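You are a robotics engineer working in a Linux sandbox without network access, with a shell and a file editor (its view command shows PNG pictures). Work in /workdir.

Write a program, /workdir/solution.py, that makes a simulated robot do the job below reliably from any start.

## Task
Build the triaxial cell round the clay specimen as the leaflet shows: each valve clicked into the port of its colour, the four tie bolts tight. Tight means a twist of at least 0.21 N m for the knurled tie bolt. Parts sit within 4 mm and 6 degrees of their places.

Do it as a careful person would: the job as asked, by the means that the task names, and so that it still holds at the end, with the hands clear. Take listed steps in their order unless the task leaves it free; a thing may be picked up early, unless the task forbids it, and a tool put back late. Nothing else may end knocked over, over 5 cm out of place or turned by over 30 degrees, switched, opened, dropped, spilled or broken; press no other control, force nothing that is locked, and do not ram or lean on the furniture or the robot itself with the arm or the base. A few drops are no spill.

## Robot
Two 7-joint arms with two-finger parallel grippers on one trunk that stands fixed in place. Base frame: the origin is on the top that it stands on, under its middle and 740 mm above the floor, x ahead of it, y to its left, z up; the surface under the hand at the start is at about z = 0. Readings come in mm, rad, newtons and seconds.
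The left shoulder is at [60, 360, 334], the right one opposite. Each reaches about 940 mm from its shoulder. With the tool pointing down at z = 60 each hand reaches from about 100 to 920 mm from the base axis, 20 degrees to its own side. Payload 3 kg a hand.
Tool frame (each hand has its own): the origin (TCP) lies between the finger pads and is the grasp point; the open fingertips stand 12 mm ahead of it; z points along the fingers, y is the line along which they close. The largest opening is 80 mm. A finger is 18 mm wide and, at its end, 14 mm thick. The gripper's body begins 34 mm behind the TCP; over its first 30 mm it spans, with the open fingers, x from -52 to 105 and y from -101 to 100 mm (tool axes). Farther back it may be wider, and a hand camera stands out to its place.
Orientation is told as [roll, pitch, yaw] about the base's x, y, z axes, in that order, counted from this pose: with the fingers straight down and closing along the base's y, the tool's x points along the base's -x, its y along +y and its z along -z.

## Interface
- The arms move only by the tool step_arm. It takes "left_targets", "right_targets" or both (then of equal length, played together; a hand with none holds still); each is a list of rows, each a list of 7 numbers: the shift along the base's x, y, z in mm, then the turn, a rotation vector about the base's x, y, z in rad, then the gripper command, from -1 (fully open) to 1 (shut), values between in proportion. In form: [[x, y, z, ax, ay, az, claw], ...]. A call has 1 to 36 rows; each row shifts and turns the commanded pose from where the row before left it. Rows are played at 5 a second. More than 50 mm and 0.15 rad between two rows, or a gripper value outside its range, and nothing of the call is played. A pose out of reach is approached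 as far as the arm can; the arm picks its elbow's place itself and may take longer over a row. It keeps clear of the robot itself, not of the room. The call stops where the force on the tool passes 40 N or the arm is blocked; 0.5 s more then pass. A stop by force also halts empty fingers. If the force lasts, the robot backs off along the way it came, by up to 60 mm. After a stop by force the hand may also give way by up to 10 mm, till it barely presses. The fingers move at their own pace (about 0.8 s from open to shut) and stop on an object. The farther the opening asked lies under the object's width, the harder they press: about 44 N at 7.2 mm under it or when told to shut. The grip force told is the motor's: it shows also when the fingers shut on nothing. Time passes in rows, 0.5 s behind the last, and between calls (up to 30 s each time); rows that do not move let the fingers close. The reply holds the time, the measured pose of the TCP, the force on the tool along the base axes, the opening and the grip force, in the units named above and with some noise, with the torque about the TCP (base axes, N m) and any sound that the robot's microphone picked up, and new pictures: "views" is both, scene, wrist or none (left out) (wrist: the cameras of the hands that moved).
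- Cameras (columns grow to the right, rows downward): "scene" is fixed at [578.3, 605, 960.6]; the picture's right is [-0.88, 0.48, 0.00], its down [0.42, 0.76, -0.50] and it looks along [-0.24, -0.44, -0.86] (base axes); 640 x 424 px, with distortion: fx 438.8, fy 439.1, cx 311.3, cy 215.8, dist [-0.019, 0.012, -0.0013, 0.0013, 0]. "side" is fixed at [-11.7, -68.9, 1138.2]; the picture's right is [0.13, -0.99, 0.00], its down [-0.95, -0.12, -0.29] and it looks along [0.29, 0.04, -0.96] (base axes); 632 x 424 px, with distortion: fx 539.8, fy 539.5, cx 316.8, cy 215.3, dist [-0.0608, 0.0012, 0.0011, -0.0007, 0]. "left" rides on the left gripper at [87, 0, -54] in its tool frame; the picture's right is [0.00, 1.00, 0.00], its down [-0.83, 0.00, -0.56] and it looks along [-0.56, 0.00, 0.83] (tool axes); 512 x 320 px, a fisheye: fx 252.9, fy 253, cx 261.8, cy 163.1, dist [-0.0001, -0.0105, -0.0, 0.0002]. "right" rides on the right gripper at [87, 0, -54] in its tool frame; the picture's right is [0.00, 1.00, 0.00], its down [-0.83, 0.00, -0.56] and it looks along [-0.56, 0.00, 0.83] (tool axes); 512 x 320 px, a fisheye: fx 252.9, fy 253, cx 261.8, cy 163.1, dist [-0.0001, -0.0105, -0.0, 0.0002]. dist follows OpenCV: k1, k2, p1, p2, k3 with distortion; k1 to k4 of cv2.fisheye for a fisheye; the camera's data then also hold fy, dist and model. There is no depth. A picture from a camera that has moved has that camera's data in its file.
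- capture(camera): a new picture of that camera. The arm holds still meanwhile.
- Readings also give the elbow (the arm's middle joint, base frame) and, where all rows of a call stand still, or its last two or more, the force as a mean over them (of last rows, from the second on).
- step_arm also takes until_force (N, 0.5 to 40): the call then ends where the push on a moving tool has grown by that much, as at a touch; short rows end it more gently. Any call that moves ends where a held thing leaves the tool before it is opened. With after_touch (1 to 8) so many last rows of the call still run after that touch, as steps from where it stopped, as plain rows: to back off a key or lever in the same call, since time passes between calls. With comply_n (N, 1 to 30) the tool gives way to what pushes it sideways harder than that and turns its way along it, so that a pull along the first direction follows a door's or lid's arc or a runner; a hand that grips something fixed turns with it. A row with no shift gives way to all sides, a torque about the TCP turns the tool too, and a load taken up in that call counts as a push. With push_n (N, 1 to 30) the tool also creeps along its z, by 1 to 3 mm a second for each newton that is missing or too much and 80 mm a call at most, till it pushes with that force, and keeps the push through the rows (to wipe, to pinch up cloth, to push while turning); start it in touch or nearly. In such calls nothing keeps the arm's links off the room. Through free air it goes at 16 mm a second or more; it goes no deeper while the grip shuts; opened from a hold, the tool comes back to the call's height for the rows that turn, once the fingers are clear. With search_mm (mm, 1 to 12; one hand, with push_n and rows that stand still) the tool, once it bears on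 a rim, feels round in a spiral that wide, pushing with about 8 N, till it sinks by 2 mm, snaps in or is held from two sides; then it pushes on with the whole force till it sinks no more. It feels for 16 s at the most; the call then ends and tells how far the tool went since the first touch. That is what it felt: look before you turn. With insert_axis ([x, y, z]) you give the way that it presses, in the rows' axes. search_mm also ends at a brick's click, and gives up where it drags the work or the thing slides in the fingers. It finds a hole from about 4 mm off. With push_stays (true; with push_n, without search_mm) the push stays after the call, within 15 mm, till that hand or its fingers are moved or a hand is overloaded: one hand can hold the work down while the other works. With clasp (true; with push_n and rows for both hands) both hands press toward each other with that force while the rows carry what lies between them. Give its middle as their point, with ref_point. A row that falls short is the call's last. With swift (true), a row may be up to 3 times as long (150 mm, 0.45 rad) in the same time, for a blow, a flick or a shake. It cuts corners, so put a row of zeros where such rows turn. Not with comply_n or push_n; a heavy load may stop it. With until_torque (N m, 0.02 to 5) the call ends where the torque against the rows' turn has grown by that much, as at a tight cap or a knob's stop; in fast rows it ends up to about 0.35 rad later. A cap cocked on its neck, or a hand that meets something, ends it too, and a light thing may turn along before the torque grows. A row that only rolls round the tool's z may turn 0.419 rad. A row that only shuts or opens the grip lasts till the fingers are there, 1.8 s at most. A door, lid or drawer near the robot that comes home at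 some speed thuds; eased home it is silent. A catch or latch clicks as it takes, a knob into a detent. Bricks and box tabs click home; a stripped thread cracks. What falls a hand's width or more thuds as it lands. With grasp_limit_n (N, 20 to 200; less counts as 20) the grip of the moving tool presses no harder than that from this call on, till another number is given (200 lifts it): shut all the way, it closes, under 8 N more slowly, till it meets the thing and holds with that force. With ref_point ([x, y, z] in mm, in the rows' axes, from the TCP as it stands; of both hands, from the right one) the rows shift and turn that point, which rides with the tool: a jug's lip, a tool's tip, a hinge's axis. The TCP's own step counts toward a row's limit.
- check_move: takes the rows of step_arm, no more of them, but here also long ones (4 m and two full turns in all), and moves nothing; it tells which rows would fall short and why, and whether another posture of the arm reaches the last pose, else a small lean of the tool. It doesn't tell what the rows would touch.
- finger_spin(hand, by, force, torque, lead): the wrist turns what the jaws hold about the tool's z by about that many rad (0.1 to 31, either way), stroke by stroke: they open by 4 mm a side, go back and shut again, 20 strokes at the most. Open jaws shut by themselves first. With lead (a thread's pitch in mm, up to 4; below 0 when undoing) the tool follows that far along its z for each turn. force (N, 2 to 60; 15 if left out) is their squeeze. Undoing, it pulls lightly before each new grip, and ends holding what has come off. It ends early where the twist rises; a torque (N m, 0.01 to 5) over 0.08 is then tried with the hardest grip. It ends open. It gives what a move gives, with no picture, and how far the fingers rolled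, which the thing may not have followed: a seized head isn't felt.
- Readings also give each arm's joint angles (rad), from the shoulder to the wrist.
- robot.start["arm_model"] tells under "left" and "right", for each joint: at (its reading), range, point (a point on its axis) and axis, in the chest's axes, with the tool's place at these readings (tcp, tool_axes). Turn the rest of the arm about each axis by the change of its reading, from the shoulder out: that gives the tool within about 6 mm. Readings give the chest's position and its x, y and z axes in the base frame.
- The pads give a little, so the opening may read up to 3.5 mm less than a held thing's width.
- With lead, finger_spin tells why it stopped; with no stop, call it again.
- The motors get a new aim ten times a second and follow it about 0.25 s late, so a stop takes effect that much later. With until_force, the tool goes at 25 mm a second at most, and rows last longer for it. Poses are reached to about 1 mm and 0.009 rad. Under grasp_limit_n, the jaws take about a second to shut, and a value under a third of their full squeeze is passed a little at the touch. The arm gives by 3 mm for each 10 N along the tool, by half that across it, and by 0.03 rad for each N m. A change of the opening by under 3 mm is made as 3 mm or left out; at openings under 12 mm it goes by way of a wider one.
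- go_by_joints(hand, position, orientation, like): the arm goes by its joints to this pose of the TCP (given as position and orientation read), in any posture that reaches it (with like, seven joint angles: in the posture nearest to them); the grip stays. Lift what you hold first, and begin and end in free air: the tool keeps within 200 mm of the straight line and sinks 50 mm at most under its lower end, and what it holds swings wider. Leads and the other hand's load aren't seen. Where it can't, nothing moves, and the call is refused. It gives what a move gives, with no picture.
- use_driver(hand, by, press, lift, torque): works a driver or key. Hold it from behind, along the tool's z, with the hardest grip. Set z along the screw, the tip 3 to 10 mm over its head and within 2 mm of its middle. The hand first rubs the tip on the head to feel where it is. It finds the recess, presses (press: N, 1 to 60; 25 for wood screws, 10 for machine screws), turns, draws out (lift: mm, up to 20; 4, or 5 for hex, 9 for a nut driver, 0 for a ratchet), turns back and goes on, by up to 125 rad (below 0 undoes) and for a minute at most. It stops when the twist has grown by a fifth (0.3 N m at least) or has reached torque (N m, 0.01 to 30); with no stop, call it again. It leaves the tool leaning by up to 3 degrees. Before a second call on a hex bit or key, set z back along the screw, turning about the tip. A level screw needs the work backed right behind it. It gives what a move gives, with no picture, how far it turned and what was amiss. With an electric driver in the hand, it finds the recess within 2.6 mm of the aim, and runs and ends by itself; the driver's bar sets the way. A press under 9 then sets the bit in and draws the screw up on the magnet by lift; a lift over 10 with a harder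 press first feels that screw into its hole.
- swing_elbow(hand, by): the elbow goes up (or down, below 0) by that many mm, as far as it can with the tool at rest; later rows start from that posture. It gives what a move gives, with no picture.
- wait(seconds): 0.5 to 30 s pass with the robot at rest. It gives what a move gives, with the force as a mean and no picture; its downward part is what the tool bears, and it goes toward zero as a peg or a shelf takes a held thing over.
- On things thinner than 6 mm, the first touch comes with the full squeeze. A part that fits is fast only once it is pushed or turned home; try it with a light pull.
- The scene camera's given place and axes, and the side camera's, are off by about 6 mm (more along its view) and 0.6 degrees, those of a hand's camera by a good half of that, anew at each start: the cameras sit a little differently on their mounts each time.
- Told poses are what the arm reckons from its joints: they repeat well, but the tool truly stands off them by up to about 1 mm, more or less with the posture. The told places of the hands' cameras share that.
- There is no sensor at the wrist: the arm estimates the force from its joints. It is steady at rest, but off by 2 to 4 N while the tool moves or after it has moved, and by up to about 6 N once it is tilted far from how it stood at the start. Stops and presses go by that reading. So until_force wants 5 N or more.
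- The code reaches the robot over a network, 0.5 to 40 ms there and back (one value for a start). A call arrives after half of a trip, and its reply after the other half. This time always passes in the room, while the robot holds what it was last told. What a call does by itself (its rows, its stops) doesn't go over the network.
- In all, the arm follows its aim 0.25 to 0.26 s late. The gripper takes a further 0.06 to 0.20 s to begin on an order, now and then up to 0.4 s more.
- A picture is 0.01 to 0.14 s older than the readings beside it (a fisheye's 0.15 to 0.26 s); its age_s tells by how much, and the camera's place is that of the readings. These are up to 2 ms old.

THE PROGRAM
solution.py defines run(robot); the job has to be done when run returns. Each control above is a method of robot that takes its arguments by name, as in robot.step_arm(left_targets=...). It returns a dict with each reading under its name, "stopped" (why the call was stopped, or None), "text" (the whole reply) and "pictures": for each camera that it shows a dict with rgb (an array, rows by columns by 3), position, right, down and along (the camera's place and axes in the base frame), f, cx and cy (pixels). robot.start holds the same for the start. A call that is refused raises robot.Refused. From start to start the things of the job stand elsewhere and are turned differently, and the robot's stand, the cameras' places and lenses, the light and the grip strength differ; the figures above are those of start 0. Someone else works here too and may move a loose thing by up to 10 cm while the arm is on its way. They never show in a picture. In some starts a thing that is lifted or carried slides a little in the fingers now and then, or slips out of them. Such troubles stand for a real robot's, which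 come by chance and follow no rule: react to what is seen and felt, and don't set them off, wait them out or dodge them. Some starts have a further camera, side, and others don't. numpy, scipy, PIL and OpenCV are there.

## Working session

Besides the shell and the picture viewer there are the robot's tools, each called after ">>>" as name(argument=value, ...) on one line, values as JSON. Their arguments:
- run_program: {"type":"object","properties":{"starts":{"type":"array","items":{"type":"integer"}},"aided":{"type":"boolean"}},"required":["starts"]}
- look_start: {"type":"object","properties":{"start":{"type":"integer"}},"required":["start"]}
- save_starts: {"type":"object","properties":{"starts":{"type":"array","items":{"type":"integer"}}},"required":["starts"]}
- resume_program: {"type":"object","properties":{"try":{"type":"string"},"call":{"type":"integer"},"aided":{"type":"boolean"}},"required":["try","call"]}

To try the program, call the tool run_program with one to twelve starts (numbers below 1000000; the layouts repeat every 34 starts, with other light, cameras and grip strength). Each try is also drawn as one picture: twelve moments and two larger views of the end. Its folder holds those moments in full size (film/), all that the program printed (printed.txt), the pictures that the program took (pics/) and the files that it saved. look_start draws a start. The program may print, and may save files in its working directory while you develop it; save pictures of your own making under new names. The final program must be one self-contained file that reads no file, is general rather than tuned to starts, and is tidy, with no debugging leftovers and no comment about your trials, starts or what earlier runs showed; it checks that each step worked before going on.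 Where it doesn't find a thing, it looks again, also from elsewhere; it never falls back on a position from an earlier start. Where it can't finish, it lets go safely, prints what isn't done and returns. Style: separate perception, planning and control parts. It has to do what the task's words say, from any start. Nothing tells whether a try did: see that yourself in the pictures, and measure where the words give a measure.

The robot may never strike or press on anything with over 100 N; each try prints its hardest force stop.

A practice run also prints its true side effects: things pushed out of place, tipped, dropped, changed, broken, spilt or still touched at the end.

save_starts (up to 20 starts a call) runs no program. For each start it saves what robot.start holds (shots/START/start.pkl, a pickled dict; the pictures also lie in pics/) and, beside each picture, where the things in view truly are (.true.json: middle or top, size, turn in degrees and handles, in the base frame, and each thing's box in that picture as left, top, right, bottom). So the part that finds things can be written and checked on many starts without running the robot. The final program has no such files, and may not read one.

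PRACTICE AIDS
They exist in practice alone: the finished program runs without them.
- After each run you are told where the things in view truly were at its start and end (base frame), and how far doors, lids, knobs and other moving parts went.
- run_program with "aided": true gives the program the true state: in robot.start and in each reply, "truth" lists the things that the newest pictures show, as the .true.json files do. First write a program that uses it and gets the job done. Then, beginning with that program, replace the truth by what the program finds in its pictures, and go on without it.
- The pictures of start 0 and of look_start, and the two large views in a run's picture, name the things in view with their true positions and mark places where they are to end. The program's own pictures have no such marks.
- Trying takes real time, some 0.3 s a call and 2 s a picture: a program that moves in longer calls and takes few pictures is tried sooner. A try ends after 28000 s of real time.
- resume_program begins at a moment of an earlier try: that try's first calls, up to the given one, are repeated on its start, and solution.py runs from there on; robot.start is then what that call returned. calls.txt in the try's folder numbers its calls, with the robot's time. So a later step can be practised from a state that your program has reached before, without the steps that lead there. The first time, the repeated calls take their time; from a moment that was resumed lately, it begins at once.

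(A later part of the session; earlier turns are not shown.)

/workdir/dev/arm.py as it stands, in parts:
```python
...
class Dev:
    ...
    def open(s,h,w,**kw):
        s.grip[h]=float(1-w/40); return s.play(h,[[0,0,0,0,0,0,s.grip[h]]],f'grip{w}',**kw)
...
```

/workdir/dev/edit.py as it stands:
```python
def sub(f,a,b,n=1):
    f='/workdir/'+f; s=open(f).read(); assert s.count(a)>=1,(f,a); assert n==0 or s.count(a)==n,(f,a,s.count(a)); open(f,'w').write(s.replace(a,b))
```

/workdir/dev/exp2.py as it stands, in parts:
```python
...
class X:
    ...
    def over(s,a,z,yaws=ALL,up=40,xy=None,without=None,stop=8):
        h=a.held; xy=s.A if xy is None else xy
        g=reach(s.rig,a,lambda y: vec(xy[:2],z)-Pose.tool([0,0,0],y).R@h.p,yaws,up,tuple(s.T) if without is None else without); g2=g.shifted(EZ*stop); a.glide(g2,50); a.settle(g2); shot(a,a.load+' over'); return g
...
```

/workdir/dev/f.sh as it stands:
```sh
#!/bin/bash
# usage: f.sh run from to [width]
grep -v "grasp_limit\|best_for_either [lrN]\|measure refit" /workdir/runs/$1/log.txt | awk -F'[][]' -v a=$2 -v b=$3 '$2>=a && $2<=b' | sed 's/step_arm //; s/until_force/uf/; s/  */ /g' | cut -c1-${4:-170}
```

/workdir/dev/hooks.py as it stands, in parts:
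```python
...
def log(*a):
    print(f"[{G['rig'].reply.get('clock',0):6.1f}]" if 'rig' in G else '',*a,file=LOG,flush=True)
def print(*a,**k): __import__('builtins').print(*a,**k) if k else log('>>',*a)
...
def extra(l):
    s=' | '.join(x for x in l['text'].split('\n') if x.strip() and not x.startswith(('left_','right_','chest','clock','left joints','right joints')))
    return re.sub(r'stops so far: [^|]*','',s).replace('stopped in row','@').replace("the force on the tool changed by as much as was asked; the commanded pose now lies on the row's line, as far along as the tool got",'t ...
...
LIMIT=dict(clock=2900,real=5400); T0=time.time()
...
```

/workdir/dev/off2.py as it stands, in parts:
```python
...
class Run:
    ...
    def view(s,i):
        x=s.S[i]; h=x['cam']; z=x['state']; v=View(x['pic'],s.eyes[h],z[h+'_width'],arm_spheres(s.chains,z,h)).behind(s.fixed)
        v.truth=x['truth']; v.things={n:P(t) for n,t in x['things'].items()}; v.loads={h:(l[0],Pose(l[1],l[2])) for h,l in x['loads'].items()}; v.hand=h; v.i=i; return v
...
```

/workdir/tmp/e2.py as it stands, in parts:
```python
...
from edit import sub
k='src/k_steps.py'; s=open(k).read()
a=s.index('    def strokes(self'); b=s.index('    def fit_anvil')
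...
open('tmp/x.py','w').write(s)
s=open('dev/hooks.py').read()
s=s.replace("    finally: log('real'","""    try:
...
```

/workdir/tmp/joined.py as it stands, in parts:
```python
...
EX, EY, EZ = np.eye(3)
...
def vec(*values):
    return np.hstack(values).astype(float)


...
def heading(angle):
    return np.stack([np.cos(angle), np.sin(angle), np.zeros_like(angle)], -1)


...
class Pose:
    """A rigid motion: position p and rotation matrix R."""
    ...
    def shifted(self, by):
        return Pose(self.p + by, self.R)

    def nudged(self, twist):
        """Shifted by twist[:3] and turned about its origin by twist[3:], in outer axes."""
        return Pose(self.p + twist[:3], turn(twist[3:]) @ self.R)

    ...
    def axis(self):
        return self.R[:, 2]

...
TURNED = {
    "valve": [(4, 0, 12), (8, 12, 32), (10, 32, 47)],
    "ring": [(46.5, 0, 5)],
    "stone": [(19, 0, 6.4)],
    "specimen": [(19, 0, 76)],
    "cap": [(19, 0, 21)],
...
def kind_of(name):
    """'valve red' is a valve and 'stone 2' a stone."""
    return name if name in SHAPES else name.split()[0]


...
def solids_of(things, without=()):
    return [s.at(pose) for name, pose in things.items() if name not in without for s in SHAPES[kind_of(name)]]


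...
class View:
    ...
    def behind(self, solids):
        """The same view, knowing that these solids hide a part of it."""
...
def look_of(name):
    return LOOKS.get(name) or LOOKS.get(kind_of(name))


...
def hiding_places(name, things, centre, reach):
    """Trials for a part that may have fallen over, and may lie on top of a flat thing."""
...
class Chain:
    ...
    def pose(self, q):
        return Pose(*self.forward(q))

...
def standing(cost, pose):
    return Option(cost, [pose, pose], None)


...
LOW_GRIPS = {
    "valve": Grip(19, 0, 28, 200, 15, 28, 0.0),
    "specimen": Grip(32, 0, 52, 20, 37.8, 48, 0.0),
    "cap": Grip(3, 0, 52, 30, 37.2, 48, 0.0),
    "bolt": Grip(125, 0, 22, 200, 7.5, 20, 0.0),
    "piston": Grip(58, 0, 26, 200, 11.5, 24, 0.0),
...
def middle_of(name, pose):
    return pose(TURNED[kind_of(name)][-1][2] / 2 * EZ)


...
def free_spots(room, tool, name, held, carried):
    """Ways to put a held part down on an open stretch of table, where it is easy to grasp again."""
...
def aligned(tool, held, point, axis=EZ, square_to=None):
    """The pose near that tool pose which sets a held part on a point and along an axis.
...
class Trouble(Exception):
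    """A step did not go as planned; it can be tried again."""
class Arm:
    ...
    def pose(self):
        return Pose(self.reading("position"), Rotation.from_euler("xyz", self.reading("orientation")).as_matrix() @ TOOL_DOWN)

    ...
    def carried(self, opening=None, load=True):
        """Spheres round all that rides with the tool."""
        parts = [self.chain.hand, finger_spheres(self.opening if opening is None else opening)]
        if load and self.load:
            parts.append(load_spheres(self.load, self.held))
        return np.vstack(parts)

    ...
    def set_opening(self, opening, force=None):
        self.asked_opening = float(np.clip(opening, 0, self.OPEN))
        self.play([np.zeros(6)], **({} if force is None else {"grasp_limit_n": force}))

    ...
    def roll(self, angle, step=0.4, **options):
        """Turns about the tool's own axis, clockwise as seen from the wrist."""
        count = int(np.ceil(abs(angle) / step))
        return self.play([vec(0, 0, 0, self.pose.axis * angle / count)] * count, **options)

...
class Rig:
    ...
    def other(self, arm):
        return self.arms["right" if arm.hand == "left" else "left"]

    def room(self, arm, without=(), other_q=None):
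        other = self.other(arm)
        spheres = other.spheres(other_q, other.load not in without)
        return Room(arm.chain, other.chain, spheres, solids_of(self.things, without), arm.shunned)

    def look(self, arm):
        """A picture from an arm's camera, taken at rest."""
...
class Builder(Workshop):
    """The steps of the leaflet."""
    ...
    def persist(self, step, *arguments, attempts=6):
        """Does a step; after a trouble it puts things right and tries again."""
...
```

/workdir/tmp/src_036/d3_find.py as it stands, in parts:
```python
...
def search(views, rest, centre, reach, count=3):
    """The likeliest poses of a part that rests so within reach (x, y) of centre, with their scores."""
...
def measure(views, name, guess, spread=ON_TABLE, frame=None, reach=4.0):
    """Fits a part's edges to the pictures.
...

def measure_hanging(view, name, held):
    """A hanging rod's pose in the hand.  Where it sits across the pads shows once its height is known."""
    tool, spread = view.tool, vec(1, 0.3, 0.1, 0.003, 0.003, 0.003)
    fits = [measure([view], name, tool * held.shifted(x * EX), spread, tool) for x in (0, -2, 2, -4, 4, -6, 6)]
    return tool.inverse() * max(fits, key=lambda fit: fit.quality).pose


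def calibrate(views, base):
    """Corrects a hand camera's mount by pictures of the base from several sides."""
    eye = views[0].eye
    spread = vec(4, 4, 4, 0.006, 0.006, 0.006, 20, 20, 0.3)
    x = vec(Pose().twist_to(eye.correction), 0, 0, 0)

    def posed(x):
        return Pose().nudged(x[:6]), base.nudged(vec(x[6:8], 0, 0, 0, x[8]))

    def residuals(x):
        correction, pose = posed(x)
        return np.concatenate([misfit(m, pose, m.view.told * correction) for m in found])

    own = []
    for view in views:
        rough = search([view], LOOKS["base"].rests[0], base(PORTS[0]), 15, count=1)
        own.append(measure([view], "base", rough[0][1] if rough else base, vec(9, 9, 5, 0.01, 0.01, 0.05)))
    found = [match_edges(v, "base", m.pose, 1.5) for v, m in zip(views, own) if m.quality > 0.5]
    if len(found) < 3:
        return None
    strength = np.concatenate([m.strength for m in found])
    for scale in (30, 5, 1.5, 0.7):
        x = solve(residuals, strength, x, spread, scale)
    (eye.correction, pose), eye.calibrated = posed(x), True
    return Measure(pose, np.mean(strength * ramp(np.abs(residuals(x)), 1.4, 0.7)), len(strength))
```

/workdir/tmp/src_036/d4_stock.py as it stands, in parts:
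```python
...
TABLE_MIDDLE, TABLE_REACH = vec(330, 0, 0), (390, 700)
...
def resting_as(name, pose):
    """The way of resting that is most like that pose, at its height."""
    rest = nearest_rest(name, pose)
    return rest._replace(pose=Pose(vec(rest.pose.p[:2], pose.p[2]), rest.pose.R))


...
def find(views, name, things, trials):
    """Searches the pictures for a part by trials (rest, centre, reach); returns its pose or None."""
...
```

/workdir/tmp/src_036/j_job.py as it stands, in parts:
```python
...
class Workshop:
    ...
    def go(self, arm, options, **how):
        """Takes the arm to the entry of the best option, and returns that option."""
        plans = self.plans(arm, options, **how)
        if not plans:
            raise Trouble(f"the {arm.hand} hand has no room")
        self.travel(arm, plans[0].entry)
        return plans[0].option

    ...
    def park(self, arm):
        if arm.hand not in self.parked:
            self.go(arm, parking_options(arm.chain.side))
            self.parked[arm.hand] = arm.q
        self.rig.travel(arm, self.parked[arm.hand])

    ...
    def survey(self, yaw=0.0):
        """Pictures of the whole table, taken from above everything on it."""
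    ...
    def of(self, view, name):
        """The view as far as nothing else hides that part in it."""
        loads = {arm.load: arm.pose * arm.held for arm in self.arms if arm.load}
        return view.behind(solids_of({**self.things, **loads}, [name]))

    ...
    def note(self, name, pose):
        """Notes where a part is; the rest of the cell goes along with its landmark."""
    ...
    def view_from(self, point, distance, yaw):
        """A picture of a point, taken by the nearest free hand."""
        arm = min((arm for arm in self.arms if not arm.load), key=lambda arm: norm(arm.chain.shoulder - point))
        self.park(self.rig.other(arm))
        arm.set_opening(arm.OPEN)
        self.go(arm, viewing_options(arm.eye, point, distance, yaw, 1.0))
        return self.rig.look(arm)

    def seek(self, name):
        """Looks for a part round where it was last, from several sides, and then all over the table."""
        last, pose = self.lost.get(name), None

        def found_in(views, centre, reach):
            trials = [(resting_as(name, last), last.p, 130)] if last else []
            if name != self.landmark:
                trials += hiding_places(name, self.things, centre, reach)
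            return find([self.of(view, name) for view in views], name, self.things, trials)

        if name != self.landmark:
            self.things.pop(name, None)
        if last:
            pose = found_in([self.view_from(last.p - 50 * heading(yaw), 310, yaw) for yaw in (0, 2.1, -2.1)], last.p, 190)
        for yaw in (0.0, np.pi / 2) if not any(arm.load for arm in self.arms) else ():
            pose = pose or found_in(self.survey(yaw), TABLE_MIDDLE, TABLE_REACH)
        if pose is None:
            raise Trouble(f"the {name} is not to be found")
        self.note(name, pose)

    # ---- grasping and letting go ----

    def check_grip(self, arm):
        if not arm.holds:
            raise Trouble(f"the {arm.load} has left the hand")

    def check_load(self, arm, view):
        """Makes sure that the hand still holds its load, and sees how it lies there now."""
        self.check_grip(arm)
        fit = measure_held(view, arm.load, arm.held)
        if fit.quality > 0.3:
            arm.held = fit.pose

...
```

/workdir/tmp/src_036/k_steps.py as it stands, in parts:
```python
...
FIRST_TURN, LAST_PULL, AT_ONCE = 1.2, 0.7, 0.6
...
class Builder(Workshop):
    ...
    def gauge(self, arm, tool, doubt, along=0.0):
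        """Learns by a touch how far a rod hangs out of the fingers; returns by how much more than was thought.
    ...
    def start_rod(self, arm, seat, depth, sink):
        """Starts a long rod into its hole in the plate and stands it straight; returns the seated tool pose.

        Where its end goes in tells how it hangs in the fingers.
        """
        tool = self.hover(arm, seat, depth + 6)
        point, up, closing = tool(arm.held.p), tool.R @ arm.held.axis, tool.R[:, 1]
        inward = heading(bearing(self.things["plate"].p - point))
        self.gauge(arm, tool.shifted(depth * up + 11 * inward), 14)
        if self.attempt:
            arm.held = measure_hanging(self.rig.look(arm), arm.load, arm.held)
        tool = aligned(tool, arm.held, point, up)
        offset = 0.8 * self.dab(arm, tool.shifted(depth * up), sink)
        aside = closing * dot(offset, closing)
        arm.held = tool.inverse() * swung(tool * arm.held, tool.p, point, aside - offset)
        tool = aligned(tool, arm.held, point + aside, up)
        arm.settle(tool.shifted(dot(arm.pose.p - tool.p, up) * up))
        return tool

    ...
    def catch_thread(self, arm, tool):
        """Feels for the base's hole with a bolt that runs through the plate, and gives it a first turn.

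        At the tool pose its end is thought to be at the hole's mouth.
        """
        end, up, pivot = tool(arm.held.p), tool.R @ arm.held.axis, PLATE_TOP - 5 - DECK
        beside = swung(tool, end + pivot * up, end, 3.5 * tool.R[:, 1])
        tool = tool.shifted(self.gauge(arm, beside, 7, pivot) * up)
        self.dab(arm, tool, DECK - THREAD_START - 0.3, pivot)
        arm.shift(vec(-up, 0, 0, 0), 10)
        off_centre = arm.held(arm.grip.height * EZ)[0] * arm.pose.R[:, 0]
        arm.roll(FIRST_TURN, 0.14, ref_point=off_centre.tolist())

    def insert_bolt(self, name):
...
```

```bash
cd /workdir && dev/f.sh 036_start29 870 1030 | grep -v "^\S* *\S* {'uf\|around" | head -60; grep -h "passed its limit" runs/036_start2[29]/log.txt | cut -c1-150
```

```text
[ 870.6] go_by_joints {} L p=[623.3, -70.8, 344.2] F=[0.0, 0.6, -1.3] Tz=0.07 w=40.9 g=0.1 head pan, tilt: [-0.148, 1.1]
[ 871.9] go_by_joints {} L p=[375.1, -340.8, 265.4] F=[0.0, 0.7, -1.2] Tz=0.0 w=40.9 g=0.1 head pan, tilt: [-0.148, 1.1]
[ 872.9] wait {'seconds': 0.5} L p=[375.8, -340.9, 265.0] F=[-0.3, -0.2, -1.1] Tz=0.08 w=40.9 g=0.0 head pan, tilt: [-0.148, 1.1]
[ 875.0] {} L p=[375.9, -343.5, 216.7] F=[-0.1, 0.1, -1.6] Tz=0.01 w=40.9 g=0.1 head pan, tilt: [-0.148, 1.1]
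[ 875.7] {} L p=[375.2, -341.4, 215.9] F=[-0.4, -0.3, -1.8] Tz=0.02 w=40.9 g=0.1 head pan, tilt: [-0.148, 1.1]
[ 879.8] {} L p=[375.1, -342.3, 264.4] F=[-0.2, -0.9, -3.8] Tz=0.1 w=28.1 g=43.5 head pan, tilt: [-0.148, 1.1]
[ 882.4] go_by_joints {} L p=[318.2, -159.1, 512.3] F=[0.2, -0.3, -3.2] Tz=0.01 w=28.1 g=42.9 head pan, tilt: [-0.148, 1.1]
[ 884.5] go_by_joints {} L p=[255.4, 1.1, 404.4] F=[-1.0, -0.4, -2.7] Tz=0.16 w=28.1 g=42.9 head pan, tilt: [-0.148, 1.1]
[ 885.5] wait {'seconds': 0.5} L p=[255.3, 0.8, 404.6] F=[-1.0, -0.4, -2.7] Tz=0.14 w=28.1 g=43.0 head pan, tilt: [-0.148, 1.1]
[ 885.5] held bolt 3 #92 q0.62 n117 moved [-0.07 0.39 -0.08 -0.08 0. 0. ] err [-0.8 -0.3 -0.1] tilt 0.2/0 before err [-1. -0.5 -0.2] tilt 0.1/0
[ 886.5] {} L p=[255.6, -1.3, 377.3] F=[0.0, 0.1, -2.8] Tz=0.02 w=28.1 g=43.2 head pan, tilt: [-0.148, 1.1]
[ 887.5] wait {'seconds': 0.5} L p=[255.4, -1.4, 378.1] F=[-0.1, 0.2, -2.9] Tz=0.03 w=28.1 g=43.0 head pan, tilt: [-0.148, 1.1]
[ 887.5] held bolt 3 #93 q0.72 n118 moved [-0.02 0.24 -0.02 -0.07 0. 0. ] err [-0.3 -0.2 0.3] tilt 0.2/0 before err [-0.3 -0.3 0.3] tilt 0.2/0
[ 888.5] {} L p=[246.6, 4.4, 377.1] F=[-0.2, -1.2, -4.0] Tz=0.03 w=28.1 g=42.8 head pan, tilt: [-0.148, 1.1]
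[ 891.5] lower short 0.0 end off [1. 0. 0.] end [247.6 5.5 179. ]
[ 892.2] {} L p=[246.7, 5.0, 367.2] F=[-0.6, -0.5, -3.3] Tz=0.05 w=28.1 g=43.1 head pan, tilt: [-0.148, 1.1]
[ 892.2] gauge 0.5 held [ 0.31 0.63 184.8 ]
[ 893.1] {} L p=[255.7, -0.8, 367.5] F=[-0.8, -0.5, -3.9] Tz=0.1 w=28.1 g=42.9 head pan, tilt: [-0.148, 1.1]
[ 895.4] lower short 0.2 end off [-0.6 -0.1 0.2] end [255.7 0.2 169.7]
[ 895.4] dab in at [-0.57 -0.05 -0. ]
[ 897.9] lower short -0.3 end off [ 0.3 -0.2 -0.3] end [256.5 0.1 122.1]
[ 900.4] lower short 0.7 end off [-0.4 -0.3 0.7] end [255.9 0.2 76.6]
[ 902.9] lower short 0.2 end off [ 0.3 -0.9 0.2] end [256.8 -0.2 29.5]
[ 903.6] {} L p=[256.2, -1.2, 214.0] F=[0.2, 0.0, -1.7] Tz=0.18 w=28.1 g=43.0 head pan, tilt: [-0.148, 1.1]
[ 905.8] lower short -0.5 end off [ 0.1 -0.4 -0.5] end [258.4 3.4 21.6]
[ 906.5] {} L p=[255.3, -0.1, 210.1] F=[-0.1, 0.9, -3.7] Tz=0.17 w=28.1 g=43.5 head pan, tilt: [-0.148, 1.1]
[ 906.5] gauge 0.0 held [ -0.06 0.63 184.82]
[ 907.2] {} L p=[256.3, -0.0, 210.5] F=[-0.8, 0.9, -3.3] Tz=0.07 w=28.1 g=43.2 head pan, tilt: [-0.148, 1.1]
[ 908.0] {} L p=[255.0, -0.9, 211.5] F=[-0.1, 0.9, -3.0] Tz=0.15 w=28.1 g=43.0 head pan, tilt: [-0.148, 1.1]
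[ 908.8] {} L p=[256.4, 0.1, 210.0] F=[-1.1, 0.3, -3.1] Tz=0.15 w=28.1 g=43.6 head pan, tilt: [-0.148, 1.1]
[ 909.5] {} L p=[256.3, -1.2, 211.5] F=[-1.3, 0.6, -3.5] Tz=0.24 w=28.1 g=42.8 head pan, tilt: [-0.148, 1.1]
[ 911.1] lower short 1.8 end off [0.2 1.3 1.8] end [256.7 2.1 19.9]
[ 911.1] dab in at [0.18 1.33 0. ]
[ 911.9] {} L p=[255.9, -0.2, 204.3] F=[-0.5, 0.8, -2.6] Tz=0.16 w=28.1 g=42.9 head pan, tilt: [-0.148, 1.1]
[ 914.1] {'ref_point': [0.048262010064287666, -0.027632984814032993, -0.00016683943837966106]} L p=[255.9, -0.0, 203.9] F=[0.0, -0.1, -3.5] Tz=0.22 w=28.1 g=42.9 head pan
[ 915.9] is_held_down False
[ 918.8] {} L p=[256.0, 0.1, 215.1] F=[0.2, 0.5, -3.0] Tz=0.09 w=28.1 g=43.2 head pan, tilt: [-0.148, 1.1]
[ 918.8] >> Trouble: the bolt 3 has not caught its thread.
[ 918.8] == recover
[ 919.8] wait {'seconds': 0.5} L p=[256.0, 0.2, 214.6] F=[0.3, 0.3, -2.9] Tz=0.11 w=28.1 g=42.5 head pan, tilt: [-0.148, 1.1]
[ 922.8] {} L p=[256.7, -0.9, 404.7] F=[-1.5, 0.3, -3.8] Tz=0.1 w=28.1 g=42.4 head pan, tilt: [-0.148, 1.1]
[ 923.8] wait {'seconds': 0.5} R p=[260.4, -739.8, 429.7] F=[0.9, 1.3, 0.6] Tz=0.01 w=37.9 g=0.2 head pan, tilt: [-0.148, 1.1]
[ 923.8] == insert_bolt bolt 3
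[ 925.0] go_by_joints {} L p=[256.8, 0.7, 405.2] F=[-1.2, -0.1, -3.9] Tz=0.14 w=28.1 g=42.9 head pan, tilt: [-0.148, 1.1]
[ 926.0] wait {'seconds': 0.5} L p=[256.8, 0.7, 405.1] F=[-1.3, -0.1, -3.8] Tz=0.15 w=28.1 g=43.1 head pan, tilt: [-0.148, 1.1]
[ 926.0] held bolt 3 #94 q0.64 n117 moved [-0.01 0.73 -0.01 -0.18 0. 0. ] err [-1.3 0. -3. ] tilt 0.4/1 before err [-1.5 -0.3 -3. ] tilt 0.2/1
[ 926.8] {} L p=[255.7, -1.1, 405.6] F=[-0.2, 0.6, -3.2] Tz=0.1 w=28.1 g=43.5 head pan, tilt: [-0.148, 1.1]
[ 927.7] {} L p=[256.0, -1.9, 377.0] F=[-0.9, -0.3, -2.8] Tz=0.11 w=28.1 g=43.2 head pan, tilt: [-0.148, 1.1]
[ 928.4] {} L p=[256.0, -0.9, 377.8] F=[-0.9, -0.4, -2.6] Tz=0.13 w=28.1 g=43.4 head pan, tilt: [-0.148, 1.1]
[ 929.4] wait {'seconds': 0.5} L p=[256.0, -1.0, 377.8] F=[-1.0, -0.4, -2.6] Tz=0.14 w=28.1 g=43.1 head pan, tilt: [-0.148, 1.1]
[ 929.4] held bolt 3 #95 q0.64 n117 moved [-0.04 0.19 -0.04 -0.09 0. 0. ] err [-0.6 -0.5 -3.3] tilt 0.3/1 before err [-0.7 -0.5 -3.4] tilt 0.2/1
[ 930.4] {} L p=[247.0, 5.0, 378.3] F=[1.3, -0.8, -3.2] Tz=0.26 w=28.1 g=43.2 head pan, tilt: [-0.148, 1.1]
[ 933.8] lower short -3.0 end off [ 1.2 -0.3 -3. ] end [248.5 5.1 176. ]
[ 934.5] {} L p=[246.9, 4.7, 364.5] F=[0.1, -0.5, -4.1] Tz=0.15 w=28.1 g=43.1 head pan, tilt: [-0.148, 1.1]
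[ 934.5] gauge -2.5 held [ -0.11 1.54 182.3 ]
[ 935.5] wait {'seconds': 0.5} L p=[246.9, 4.6, 364.4] F=[0.1, -0.5, -4.2] Tz=0.16 w=28.1 g=43.1 head pan, tilt: [-0.148, 1.1]
[ 935.5] measure measure_hanging bolt 3 #96 q0.74 n119 moved [ 1.3 -0.5 0. ] err [ 0.1 -0.7 -0.4] tilt 0.4/1
[ 935.5] measure measure_hanging bolt 3 #96 q0.75 n119 moved [-0.2 0.3 -0. ] err [ 0.4 -0.9 -0.4] tilt 0.4/1
[ 935.5] measure measure_hanging bolt 3 #96 q0.62 n118 moved [ 0.3 -0.2 -0. ] err [-2.6 0.7 -0.4] tilt 0.4/1
[ 935.5] measure measure_hanging bolt 3 #96 q0.84 n119 moved [0.5 0.1 0. ] err [ 2.8 -2.2 -0.4] tilt 0.4/1
[1039.6]     step_arm {'until_force': 6.0} L p=[395.4, 172.7, 204.3] F=[-3.8, 3.5, -2.0] Tz=0.2 w=27.0 g=34.4 @ 6 (left hand): the force on the tool p
[ 911.1]     step_arm {'until_force': 6.0} L p=[255.9, -0.3, 204.7] F=[-0.5, 0.6, -3.0] Tz=0.14 w=28.1 g=43.0 head pan, tilt: [-0.148, 1.1] | | @ 6 (l
```

```bash
cd /workdir && cat > tmp/e.py <<'EOF'
import sys; sys.path.insert(0,'/workdir/dev')
from edit import sub
s=open('/workdir/src/d3_find.py').read()
a=s.index('def measure_hanging'); b=s.index('def calibrate(')
open('/workdir/src/d3_find.py','w').write(s[:a]+s[b:])
sub('src/k_steps.py','''        self.gauge(arm, tool.shifted(depth * up + 11 * inward), 14)
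        if self.attempt:
            arm.held = measure_hanging(self.rig.look(arm), arm.load, arm.held)
        tool = aligned(tool, arm.held, point, up)
''','''        tool = tool.shifted(self.gauge(arm, tool.shifted(depth * up + 11 * inward), 14) * up)
''')
sub('src/k_steps.py','''        off_centre = arm.held(arm.grip.height * EZ)[0] * arm.pose.R[:, 0]
        arm.roll(FIRST_TURN, 0.14, ref_point=off_centre.tolist())
''','''        arm.roll(FIRST_TURN, 0.3)
''')
sub('dev/hooks.py',"('left_','right_','chest',","('head pan','left_','right_','chest',")
EOF
python3 tmp/e.py; ./build.sh; sed -n '/^def find(/,/^def settled/p' src/d4_stock.py | tail -16; sed -n '/^def search(/,/^def /p' src/d3_find.py; grep -n -B1 -A3 'anvil = \|^def on_its_side\|^def painted\|^Look' src/d2_looks.py; cd dev; python3 sheet.py 036_start29 "[117,118,119]" 3 0.85
```

```text
2540 solution.py
def find(views, name, things, trials):
    """Searches the pictures for a part by trials (rest, centre, reach); returns its pose or None."""
    look = look_of(name)
    twins = [pose.p for other, pose in things.items() if other != name and look_of(other) is look]
    best, most = None, look.least
    for rest, middle, extent in trials:
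        for score, pose in search(views, rest, middle, extent, count=4):
            if score + 1 > 2 * most and all(norm(pose.p - p) > 15 for p in twins):
                fit = measure(views, name, pose)
                if score + fit.quality > 2 * most:
                    best, most = fit.pose, (score + fit.quality) / 2
    return best and measure_around(views, name, best).pose


def settled(name, pose):
def search(views, rest, centre, reach, count=3):
    """The likeliest poses of a part that rests so within reach (x, y) of centre, with their scores."""
    step = np.clip(1.7 * min(v.mm_per_pixel(centre) for v in views), 1.5, 3.0)
    p = grid(*(np.arange(c - r, c + r, step) for c, r in zip(centre, np.broadcast_to(reach, 2))), 0)
    R = np.broadcast_to(rest.pose.R, (len(p), 3, 3))
    if rest.swing:
        paint, points = rest.clues[0][:2]
        anchor = rest.pose(points[0] if paint != "edge" else points[len(points) // 4])
        paint = "edgy" if paint == "edge" else paint
        spots = p[clue_values(views, (paint, anchor[None] * EZ), p, np.broadcast_to(np.eye(3), R.shape)) > 0.4]
        spots = spots[::len(spots) // 12000 + 1]
        size = max(norm(rest.pose(clue[1]) - anchor).max() for clue in rest.clues)
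        yaws = turn(np.outer(np.arange(-rest.swing, rest.swing, np.clip(1.5 * step / size, 0.04, 0.15)), EZ))
        p = (spots[:, None] + yaws @ (rest.pose.p - anchor * vec(1, 1, 0))).reshape(-1, 3)
        R = np.tile(yaws @ rest.pose.R, (len(spots), 1, 1))
    else:
        p = p + rest.pose.p
    score = np.zeros(len(p))
    for clue, keep in zip(rest.clues, [20000, 8000] + [4000] * len(rest.clues)):
        for first in range(0, len(p), 20000):
            part = slice(first, first + 20000)
            score[part] += clue_values(views, clue, p[part], R[part]) / len(rest.clues)
        best = best_of(score, keep)
        p, R, score = p[best], R[best], score[best]
    found, best = [], np.argsort(-score)
    p, R, score = p[best], R[best], score[best]
    while len(p) and len(found) < count:
        found.append((score[0], Pose(p[0], R[0])))
        apart = norm(p - p[0]) > 12
        p, R, score = p[apart], R[apart], score[apart]
    return found


Matches = namedtuple("Matches", "view points normals pixels strength")
Measure = namedtuple("Measure", "pose quality seen")


def match_edges(view, name, pose, reach):
64-
65:def on_its_side(kind, clues=(), slope=0.0):
66-    sections = TURNED[kind]
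67-    radius, bottom, top = sections[-1]
68-    sides = [(vec(0, s * r, a), vec(0, s * r, b)) for r, a, b in sections for s in (1, -1)]
--
78-
79:def painted(paint, radius, bottom, top):
80-    """Clues to a section of a round part that lies on its side."""
81-    along = np.linspace(bottom, top, 5)[[2, 1, 3]]
82-    return [(paint, grid(0, (0, -0.6 * radius, 0.6 * radius), along)),
--
131-    bolt = [("yellow", circle(8, 185, 6)), edge_clue([(14, 191)], spacing=4)]
132:    anvil = [("dark", circle(7, 16, 6)), ("not dark", circle(28, 11, 8))]
133-    return {
134-        "base": base_look(),
135-        "plate": plate_look(),
```

View /workdir/tmp/sheet.jpg

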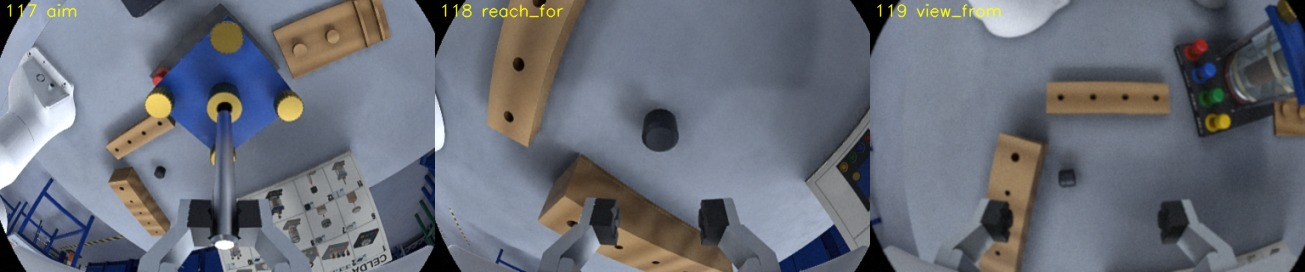

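```bash
cd /workdir; sed -n 1,100p src/d2_looks.py; sed -n '/^def clue_values/,/^def /p' src/d3_find.py; cd dev; cat > t_a.py <<'EOF'
from t_held import *
r=Run('036_start29'); V=[r.view(i) for i in(119,120,121)]; things=dict(V[0].things); things.pop('anvil',None)
V=[v.behind(solids_of(things)) for v in V]
for rest,mid,ext in hiding_places('anvil',things,vec(356,-232,0),190):
    for sc,pose in search(V,rest,mid,ext,count=2):
        f=measure(V,'anvil',pose); print(rest.pose.p[2].round(),rest.pose.axis[2].round(),round(sc,2),round(f.quality,2),f.seen,f.pose([0,0,11]).round(),f.pose.axis.round(2))
EOF
python3 t_a.py | sort -k3 -r | head -12
```

```text
# ============================================================================
# Perception: what the parts look like
# ============================================================================

def outline(x, y, z):
    corners = [vec(x[i], y[j], z) for i, j in ((0, 0), (1, 0), (1, 1), (0, 1))]
    return list(zip(corners, corners[1:] + corners[:1]))


def box_edges(solid):
    (x, y, z) = np.array([solid.pose.p - solid.half, solid.pose.p + solid.half]).T
    return outline(x, y, z[0]) + outline(x, y, z[1])


def grid(x, y, z):
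    return np.array(list(itertools.product(*map(np.atleast_1d, (x, y, z)))), float)


def trace(rims, lines, spacing):
    """Points along level circles (radius, centre) and straight lines, with their directions."""
    points, tangents = [np.zeros((0, 3))], [np.zeros((0, 3))]
    for radius, centre in rims:
        spokes = circle(1, 0, int(np.clip(2 * np.pi * radius / spacing, 10, 120)))
        points.append(radius * spokes + (centre if np.ndim(centre) else centre * EZ))
        tangents.append(np.cross(EZ, spokes))
    for a, b in lines:
        a, b = vec(a), vec(b)
        count = int(np.clip(norm(b - a) / spacing, 3, 50))
        points.append(np.linspace(a, b, count + 2)[1:-1])
        tangents.append(np.tile(unit(b - a), (count, 1)))
    return np.vstack(points), np.vstack(tangents)


# A way for a part to lie, turned by up to swing either way, and the clues that give it away.
# A clue is (paint, points) that have that paint, ("not " + paint, points), or
# ("edge", points, directions).  The search goes through them in their order.
Rest = namedtuple("Rest", "pose swing clues")


class Look:
    """A part's edges, for measuring its pose, and its rests, the usual one first, for searching."""

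    def __init__(self, rests, rims=(), walls=(), lines=(), least=0.55):
        self.rests, self.rims, self.walls, self.lines, self.least = rests, list(rims), walls, list(lines), least

    def edges(self, eye, spacing):
        """Edge points and directions as seen from a point in the part's frame."""
        lines = list(self.lines)
        for radius, bottom, top in self.walls:
            if norm(eye[:2]) > 1.5 * radius:
                for side in (1, -1):
                    foot = radius * heading(bearing(eye) + side * np.arccos(radius / norm(eye[:2])))
                    lines.append((foot + bottom * EZ, foot + top * EZ))
        return trace(self.rims, lines, spacing)


def edge_clue(rims=(), lines=(), spacing=8):
    return ("edge", *trace(rims, lines, spacing))


def upright(clues, height=0.0, swing=0.0):
    return Rest(Pose(height * EZ), swing, clues)


def on_its_side(kind, clues=(), slope=0.0):
    sections = TURNED[kind]
    radius, bottom, top = sections[-1]
    sides = [(vec(0, s * r, a), vec(0, s * r, b)) for r, a, b in sections for s in (1, -1)]
    edges = edge_clue(lines=sides + [(vec(0, -radius, top), vec(0, radius, top))], spacing=max(top / 12, 4))
    R = turn(EY * (np.pi / 2 - slope))
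    return Rest(Pose(radius * EZ - bottom * R[2, 2] * EZ - top / 2 * R[0, 2] * EX, R), np.pi, [*clues, edges])


def on_its_head(kind, clues=()):
    radius, bottom, top = TURNED[kind][-1]
    return Rest(Pose(top * EZ, turn(EY * np.pi)), 0.0, [*clues, edge_clue([(radius, bottom)], spacing=4)])


def painted(paint, radius, bottom, top):
    """Clues to a section of a round part that lies on its side."""
    along = np.linspace(bottom, top, 5)[[2, 1, 3]]
    return [(paint, grid(0, (0, -0.6 * radius, 0.6 * radius), along)),
            ("not " + paint, np.vstack([grid(0, (-radius - 7, radius + 7), along[1:]), grid(0, (-6, 6), top + 7)]))]


def valve_look(colour):
    head, beside = painted(colour, *TURNED["valve"][-1])
    body = ("yellow", grid(0, (-4, 4), (16, 22, 28)))
    lying = on_its_side("valve", [head, body, (beside[0], np.vstack([beside[1], grid(0, 0, (2, 6))]))], np.radians(5))
    upended = on_its_head("valve", [(colour, circle(8.5, 36, 8)), ("yellow", circle(6, 13, 6)), (beside[0], circle(22, 40, 8))])
    return Look([lying, upended], [(8, 47), (9.8, 45), (9.8, 32), (8, 11.8), (2.5, 0)], [(4, 3, 12), (8, 12, 32), (9.8, 32, 45)])


def block_look(kind, holes, patches):
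    edges = box_edges(SHAPES[kind][0])
    return Look([upright([("wood", patches), edge_clue(lines=edges[4:], spacing=15)], swing=np.pi / 2)], holes, lines=edges)


def leaflet_look():
    sides = [LEAFLET_FACE([a, b]) for a, b in outline((0, 297), (-210, 210), 0)]
def clue_values(views, clue, p, R):
    """How well a clue holds, from 0 to 1, for a part at positions p and rotations R."""
    name, points = clue[:2]
    places = points @ np.swapaxes(R, -1, -2) + p[:, None]
    middles = places.mean(1)
    worth = np.array([v.sees(middles) / norm(middles - v.camera.p) ** 7 for v in views])
    worth = worth / (worth.max(0) + 1e-40) if len(views) > 1 else np.ones((1, len(p)))
    total, weight = np.zeros(places.shape[:2]), np.full(places.shape[:2], 1e-3)
    for view, share in zip(views, worth):
        use = np.flatnonzero(share > 0.12)
        pixels = view.pixels(places[use])
        if name == "edge":
            dx, dy = np.moveaxis(unit(view.pixels(places[use] + clue[2] @ np.swapaxes(R[use], -1, -2)) - pixels), -1, 0)
            value = dot(view.sample(view.layer("grain"), pixels), np.stack([dy * dy - dx * dx, -2 * dx * dy], -1))
        else:
            value = view.sample(view.layer(name.split()[-1]), pixels)
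            value = 1 - value if name.startswith("not") else value
        seen = view.sees(places[use], pixels) * share[use, None]
        total[use] += value * seen
        weight[use] += seen
    counted = weight > 0.01
    return (total / weight).sum(1) / np.maximum(counted.sum(1), 0.6 * len(points))


def best_of(scores, count):
13.0 0.0 0.88 0.59 153 [ 360. -266.   13.] [1.   0.05 0.  ]
13.0 0.0 0.83 0.63 156 [ 359. -264.   13.] [-0.09  1.    0.  ]
22.0 -1.0 0.83 0.61 130 [ 359. -265.   11.] [ 0. -0. -1.]
35.0 0.0 0.82 0.68 20 [252.  74.  35.] [-0.27  0.96  0.  ]
0.0 1.0 0.81 0.56 170 [ 358. -265.   11.] [0. 0. 1.]
35.0 0.0 0.78 0.47 82 [231. -84.  35.] [-0.98  0.2   0.  ]
22.0 -1.0 0.67 0.53 133 [ 349. -262.   11.] [ 0.  0. -1.]
63.0 0.0 0.67 0.33 162 [ 298. -295.   63.] [0.43 0.9  0.  ]
0.0 1.0 0.66 0.46 170 [ 348. -262.   11.] [0. 0. 1.]
22.0 1.0 0.64 0.51 92 [201. -92.  33.] [0. 0. 1.]
63.0 0.0 0.64 0.33 165 [ 298. -300.   63.] [ 0.97 -0.25  0.  ]
22.0 1.0 0.63 0.49 111 [270. -76.  33.] [0. 0. 1.]
```

```bash
cd /workdir; python3 - <<'EOF'
import glob,re
full=0
for d in sorted(glob.glob('runs/0*')):
    try: L=open(d+'/log.txt').read().split('\n')
    except: continue
    cur=None; out=[]; n=set(); t0=0
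    for l in L:
        m=re.search(r'\[ *([\d.]+)\] == (fit_valve|stack|insert_bolt|fit_piston|fit_anvil) (.*)',l)
        if m: cur=m[3]; n.add(cur)
        m=re.search(r'\[ *([\d.]+)\].*grasp_limit_n.*p=\[[^,]*,[^,]*, ([\d.]+)',l)
        if m: t0=float(m[1]); z0=float(m[2])
        m=re.search(r'\[ *([\d.]+)\] +(\w+).*p=\[[^,]*,[^,]*, ([\d.]+).*left the tool',l)
        if m: out.append(f"{cur}@{float(m[1])-t0:.0f}s,+{float(m[3])-z0:.0f}")
        if 'has left the hand' in l: out.append(f"{cur}@?")
    if len(n)>3: print(d[5:],len(n),out)
EOF
```

```text
022_start28 14 []
023_start28 4 []
026_start3 4 []
031_start14 15 []
031_start15 17 []
031_start16 17 []
031_start17 15 []
031_start18 14 ['bolt 1@1s,+55', 'bolt 3@4s,+213']
031_start19 17 []
031_start20 17 ['valve yellow@2s,+60', 'bolt 2@1s,+63', 'bolt 3@1s,+51']
031_start9 17 ['valve green@?', 'valve red@1s,+60', 'bolt 3@1s,+58']
036_start21 17 []
036_start22 17 []
036_start23 17 ['valve blue@1s,+51', 'specimen@3s,+115', 'bolt 1@1s,+63']
036_start24 15 []
036_start26 17 []
036_start27 17 []
036_start29 17 ['valve green@5s,+120', 'anvil@2s,+74']
036_start30 6 []
```

```bash
cd /workdir; sed -n 124,165p src/d2_looks.py; sed -n 1,12p src/d4_stock.py;  sed -n '/^def measure_around/,/^def /p;/^def match_edges/,/^def /p' src/d3_find.py
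```

```text
def make_looks():
    ring = [("red", circle(43, 3, 16)), ("not red", circle(31, 3, 8)), edge_clue([(46.5, 3), (39.5, 3)])]
    stone = [("cream", circle(12, 6, 6)), ("not cream", circle(28, 6, 8)), edge_clue([(19, 6.4)], spacing=5)]
    specimen = [("brown", circle(12, 70, 6)), ("brown", circle(12, 8, 6)), edge_clue([(19, 76)], spacing=5)]
    cap = [edge_clue([(19, 21)], spacing=6), edge_clue([(8.85, 21)], spacing=4), ("grey", circle(13, 21, 6))]
    chamber = [edge_clue([(46, z)], spacing=12) for z in (115.7, 25, 140)]
    bolt = [("yellow", circle(8, 185, 6)), edge_clue([(14, 191)], spacing=4)]
    anvil = [("dark", circle(7, 16, 6)), ("not dark", circle(28, 11, 8))]
    return {
        "base": base_look(),
        "plate": plate_look(),
        "leaflet": leaflet_look(),
        "tray": block_look("tray", [], grid((0, -10, 115, -115), (40, -40), 8)),
        "valve stand": block_look("valve stand", [(4.8, p) for p in grid((-57, -19, 19, 57), 0, 22)],
                                  grid((0, -78, 78), (13, -13), 22)),
        "bolt rack": block_look("bolt rack", [], grid((0, -115, 115, 60, -60), (20, -20), 50)),
        **{f"valve {colour}": valve_look(colour) for colour in COLOURS},
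        "ring": Look([upright(ring, 17), upright(ring)], [(46.5, 4.7), (39.9, 4.7)]),
        "stone": Look([upright(stone, 17), upright(stone)], [(19, 6.4), (19, 0)]),
        "specimen": Look([upright(specimen), on_its_side("specimen", painted("brown", 19, 0, 76))],
                         [(19, 76), (19, 0)], [(19, 0, 76)]),
        "cap": Look([upright(cap), on_its_head("cap", cap[2:]), on_its_side("cap")],
                    [(19, 21), (8.85, 21), (19, 0)], [(19, 0, 21)]),
        "chamber": Look([upright(chamber)], [(46, z) for z in (0, 25, 35.5, 105.7, 115.7, 140)], [(46, 0, 140)], least=0.4),
        "bolt": Look([upright(bolt, 6), on_its_side("bolt", painted("yellow", 13, 174, 191), 0.06)],
                     [(13.55, 191), (13.55, 177), (7.9, 168)], [(13.55, 177, 191), (3.9, 0, 167)]),
        "piston": Look([upright([edge_clue([(5.5, 114.5)], spacing=2)], 6), on_its_side("piston")],
                       [(4.5, 115), (6, 113.5)], [(6, 3, 113)]),
        "anvil": Look([upright(anvil + [edge_clue([(12.5, 20)], spacing=4)]), on_its_head("anvil", anvil),
                       on_its_side("anvil", painted("dark", 13, 0, 22))],
                      [(13, 0), (13, 19.5), (10.5, 22)], [(13, 0, 19.5)]),
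    }


LOOKS = make_looks()


def look_of(name):
    return LOOKS.get(name) or LOOKS.get(kind_of(name))


# Larger things come first, so that what they cover is not taken for a smaller one.
STOCK = ["leaflet", "base", "plate", "tray", "bolt rack", "valve stand", "ring", "stone 1", "stone 2", "specimen",
         *BOLTS, *VALVES, "chamber", "anvil", "cap"]
FLAT_THINGS = ["base", "plate", "tray", "valve stand", "bolt rack"]
TABLE_MIDDLE, TABLE_REACH = vec(330, 0, 0), (390, 700)


def nearest_rest(name, pose):
    """The way of resting that is most like that pose."""
    return min(look_of(name).rests[::-1], key=lambda rest: abs(rest.pose.axis[2] - pose.axis[2]))


def match_edges(view, name, pose, reach):
    """The picture's edges that lie within reach pixels of the part's visible edges."""
    eye = pose.inverse()(view.camera.p)
    points, tangents = look_of(name).edges(eye, 3 * view.mm_per_pixel(pose.p))
    places = pose(points)
    pixels = view.pixels(places)
    along = view.pixels(pose(points + tangents)) - pixels
    normals = unit(along)[:, ::-1] * [1, -1]
    shown = view.sees(places, pixels + 2 * normals) & view.sees(places, pixels - 2 * normals)
    for solid in opaque(name):
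        shown &= solid.first_hit(eye, points - eye, -0.5) > 1
    points, pixels, normals, along = points[shown], pixels[shown], normals[shown], unit(along[shown])
    offsets = np.arange(-reach - 1, reach + 1.1, 0.5)
    lines = pixels[:, None] + offsets[:, None] * normals[:, None]
    profile = sum(view.sample(view.layer("contrast"), lines + k * along[:, None]) for k in (-1, 0, 1)) / 3
    slope = norm(profile[:, 2:] - profile[:, :-2])
    before, at, after = slope[:, :-2], slope[:, 1:-1], slope[:, 2:]
    peaks = ((at >= before) & (at > after)) * np.sqrt(at) * np.exp(-(offsets[2:-2] / reach) ** 2)
    row, best = np.arange(len(points)), peaks.argmax(1)
    before, at, after = before[row, best], at[row, best], after[row, best]
    shift = offsets[2:-2][best] + np.clip(0.25 * (after - before) / (2 * at - before - after + 1e-9), -0.25, 0.25)
    strength = ramp(at, 0.008, 0.04) * (peaks[row, best] > 0)
    return Matches(view, points, normals, pixels + shift[:, None] * normals, strength)


def misfit(matches, pose, camera=None):
def measure_around(views, name, guess):
    """Measures a part that rests on the table, from several starts round the guess if need be."""
    best = measure(views, name, guess, reach=6)
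    for shift in np.vstack([circle(4, 0, 6), circle(8, 0, 8)]):
        if best.quality > 0.65:
            break
        fit = measure(views, name, guess.shifted(shift), reach=6)
        if fit.quality > best.quality + 0.08:
            best = fit
    return best


def measure_held(view, name, held):
```

```bash
cd /workdir && cat > tmp/e.py <<'EOF'
import sys; sys.path.insert(0,'/workdir/dev')
from edit import sub
s=open('/workdir/src/j_job.py').read()
a=s.index('    def seek('); b=s.index('    # ---- grasping and letting go')
s=s[:a]+'''    def lookouts(self, name):
        """Yields pictures in which to search for a part, with the trials for that: near by first, then all over."""
        last = self.lost.get(name)
        as_it_was = [(resting_as(name, last), last.p, 130)] if last else []

        def trials(centre, reach):
            return as_it_was + (hiding_places(name, self.things, centre, reach) if name != self.landmark else [])

        if last:
            yield [self.view_from(last.p - 50 * heading(yaw), 310, yaw) for yaw in (0, 2.1, -2.1)], trials(last.p, 190)
        for yaw in (0.0, np.pi / 2) if not any(arm.load for arm in self.arms) else ():
            yield self.survey(yaw), trials(TABLE_MIDDLE, TABLE_REACH)

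    def examine(self, name, pose):
        """Looks closely at a part that may have tumbled; returns how it truly lies, or None if it is not there."""
        if kind_of(name) not in LOW_GRIPS:
            return pose
        middle, size = middle_of(name, pose), TURNED[kind_of(name)][-1][2]
        self.things[name] = pose
        try:
            views = [self.of(self.view_from(middle, 165 + size / 3, yaw), name) for yaw in (1.0, 3.1, -1.0)]
        finally:
            del self.things[name]
        return find(views, name, self.things, hiding_places(name, self.things, middle, 20 + size / 2))

    def seek(self, name):
        """Searches for a part that has gone astray."""
        if name != self.landmark:
            self.things.pop(name, None)
        ruled_out = []
        for views, trials in self.lookouts(name):
            views = [self.of(view, name) for view in views]
            for _ in range(3):
                guess = find(views, name, self.things, trials, ruled_out)
                if guess is None:
                    break
                pose = self.examine(name, guess)
                if pose:
                    return self.note(name, pose)
                ruled_out.append(guess.p)
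        raise Trouble(f"the {name} is not to be found")

'''+s[b:]
open('/workdir/src/j_job.py','w').write(s)
sub('src/d4_stock.py','def find(views, name, things, trials):','def find(views, name, things, trials, ruled_out=()):')
sub('src/d4_stock.py','''    twins = [pose.p for other, pose in things.items() if other != name and look_of(other) is look]
''','''    taken = [*ruled_out, *(pose.p for other, pose in things.items() if other != name and look_of(other) is look)]
''')
sub('src/d4_stock.py','for p in twins):','for p in taken):')
sub('src/d4_stock.py','''                if score + fit.quality > 2 * most:
                    best, most = fit.pose, (score + fit.quality) / 2
''','''                merit = (score + fit.quality * min(fit.seen / 40, 1)) / 2
                if merit > most:
                    best, most = fit.pose, merit
''')
EOF
python3 tmp/e.py; cat > tmp/drop.py <<'EOF'
LIMIT['clock']=2300
def _drop(j,name,tilt,rng):
    if name not in j.things: j.persist(j.seek,name,attempts=2)
    was=j.things[name]
    arm=j.persist(j.take,name,attempts=4); log('TOOK',name,arm.held.p,arm.held.axis)
    v=j.rig.look(arm); j.check_load(arm,v)
    j.park(j.rig.other(arm))
    spots=free_spots(j.rig.room(arm),Pose.tool(vec(was.p[:2],300),arm.pose.yaw+np.pi),name,arm.held,arm.carried(arm.grip.release,load=False))
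    opts=[]
    for o in sorted(spots,key=lambda o:o.cost)[:40]:
        t=o.way[0].shifted(65*EZ); t=t.nudged(vec(0,0,0,tilt*heading(rng.uniform(0,6.3)))); opts.append(standing(o.cost,t))
    j.go(arm,opts); arm.set_opening(arm.grip.release); arm.rest(1); arm.set_opening(0); log('DROPPED',name)
    j.persist(j.recover,attempts=2)
def _go(robot):
    j=Builder(robot); j.persist(j.get_bearings); rng=np.random.default_rng(int(abs(j.things['base'].p[0])))
    for name,tilt in PLAN:
        try: _drop(j,name,tilt,rng)
        except Trouble as t:
            log('FAILED',name,t)
            try: j.persist(j.empty_hands,attempts=2)
            except Trouble: return
_run=_go
PLAN=[('anvil',0.3),('anvil',0.7),('anvil',0.7),('anvil',0.9),('cap',0.5),('cap',0.9),('cap',1.1),('cap',0.9),('specimen',0.4),('specimen',0.4),('stone 2',0.3),('stone 2',0.3),('ring',0.2),('ring',0.2),('piston',0.2),('piston',0.2),('plate',0.1),('chamber',0.1),('chamber',0.1)]
EOF
./build.sh dev/hooks.py tmp/x.py tmp/drop.py
```

```text
2739 solution.py
```

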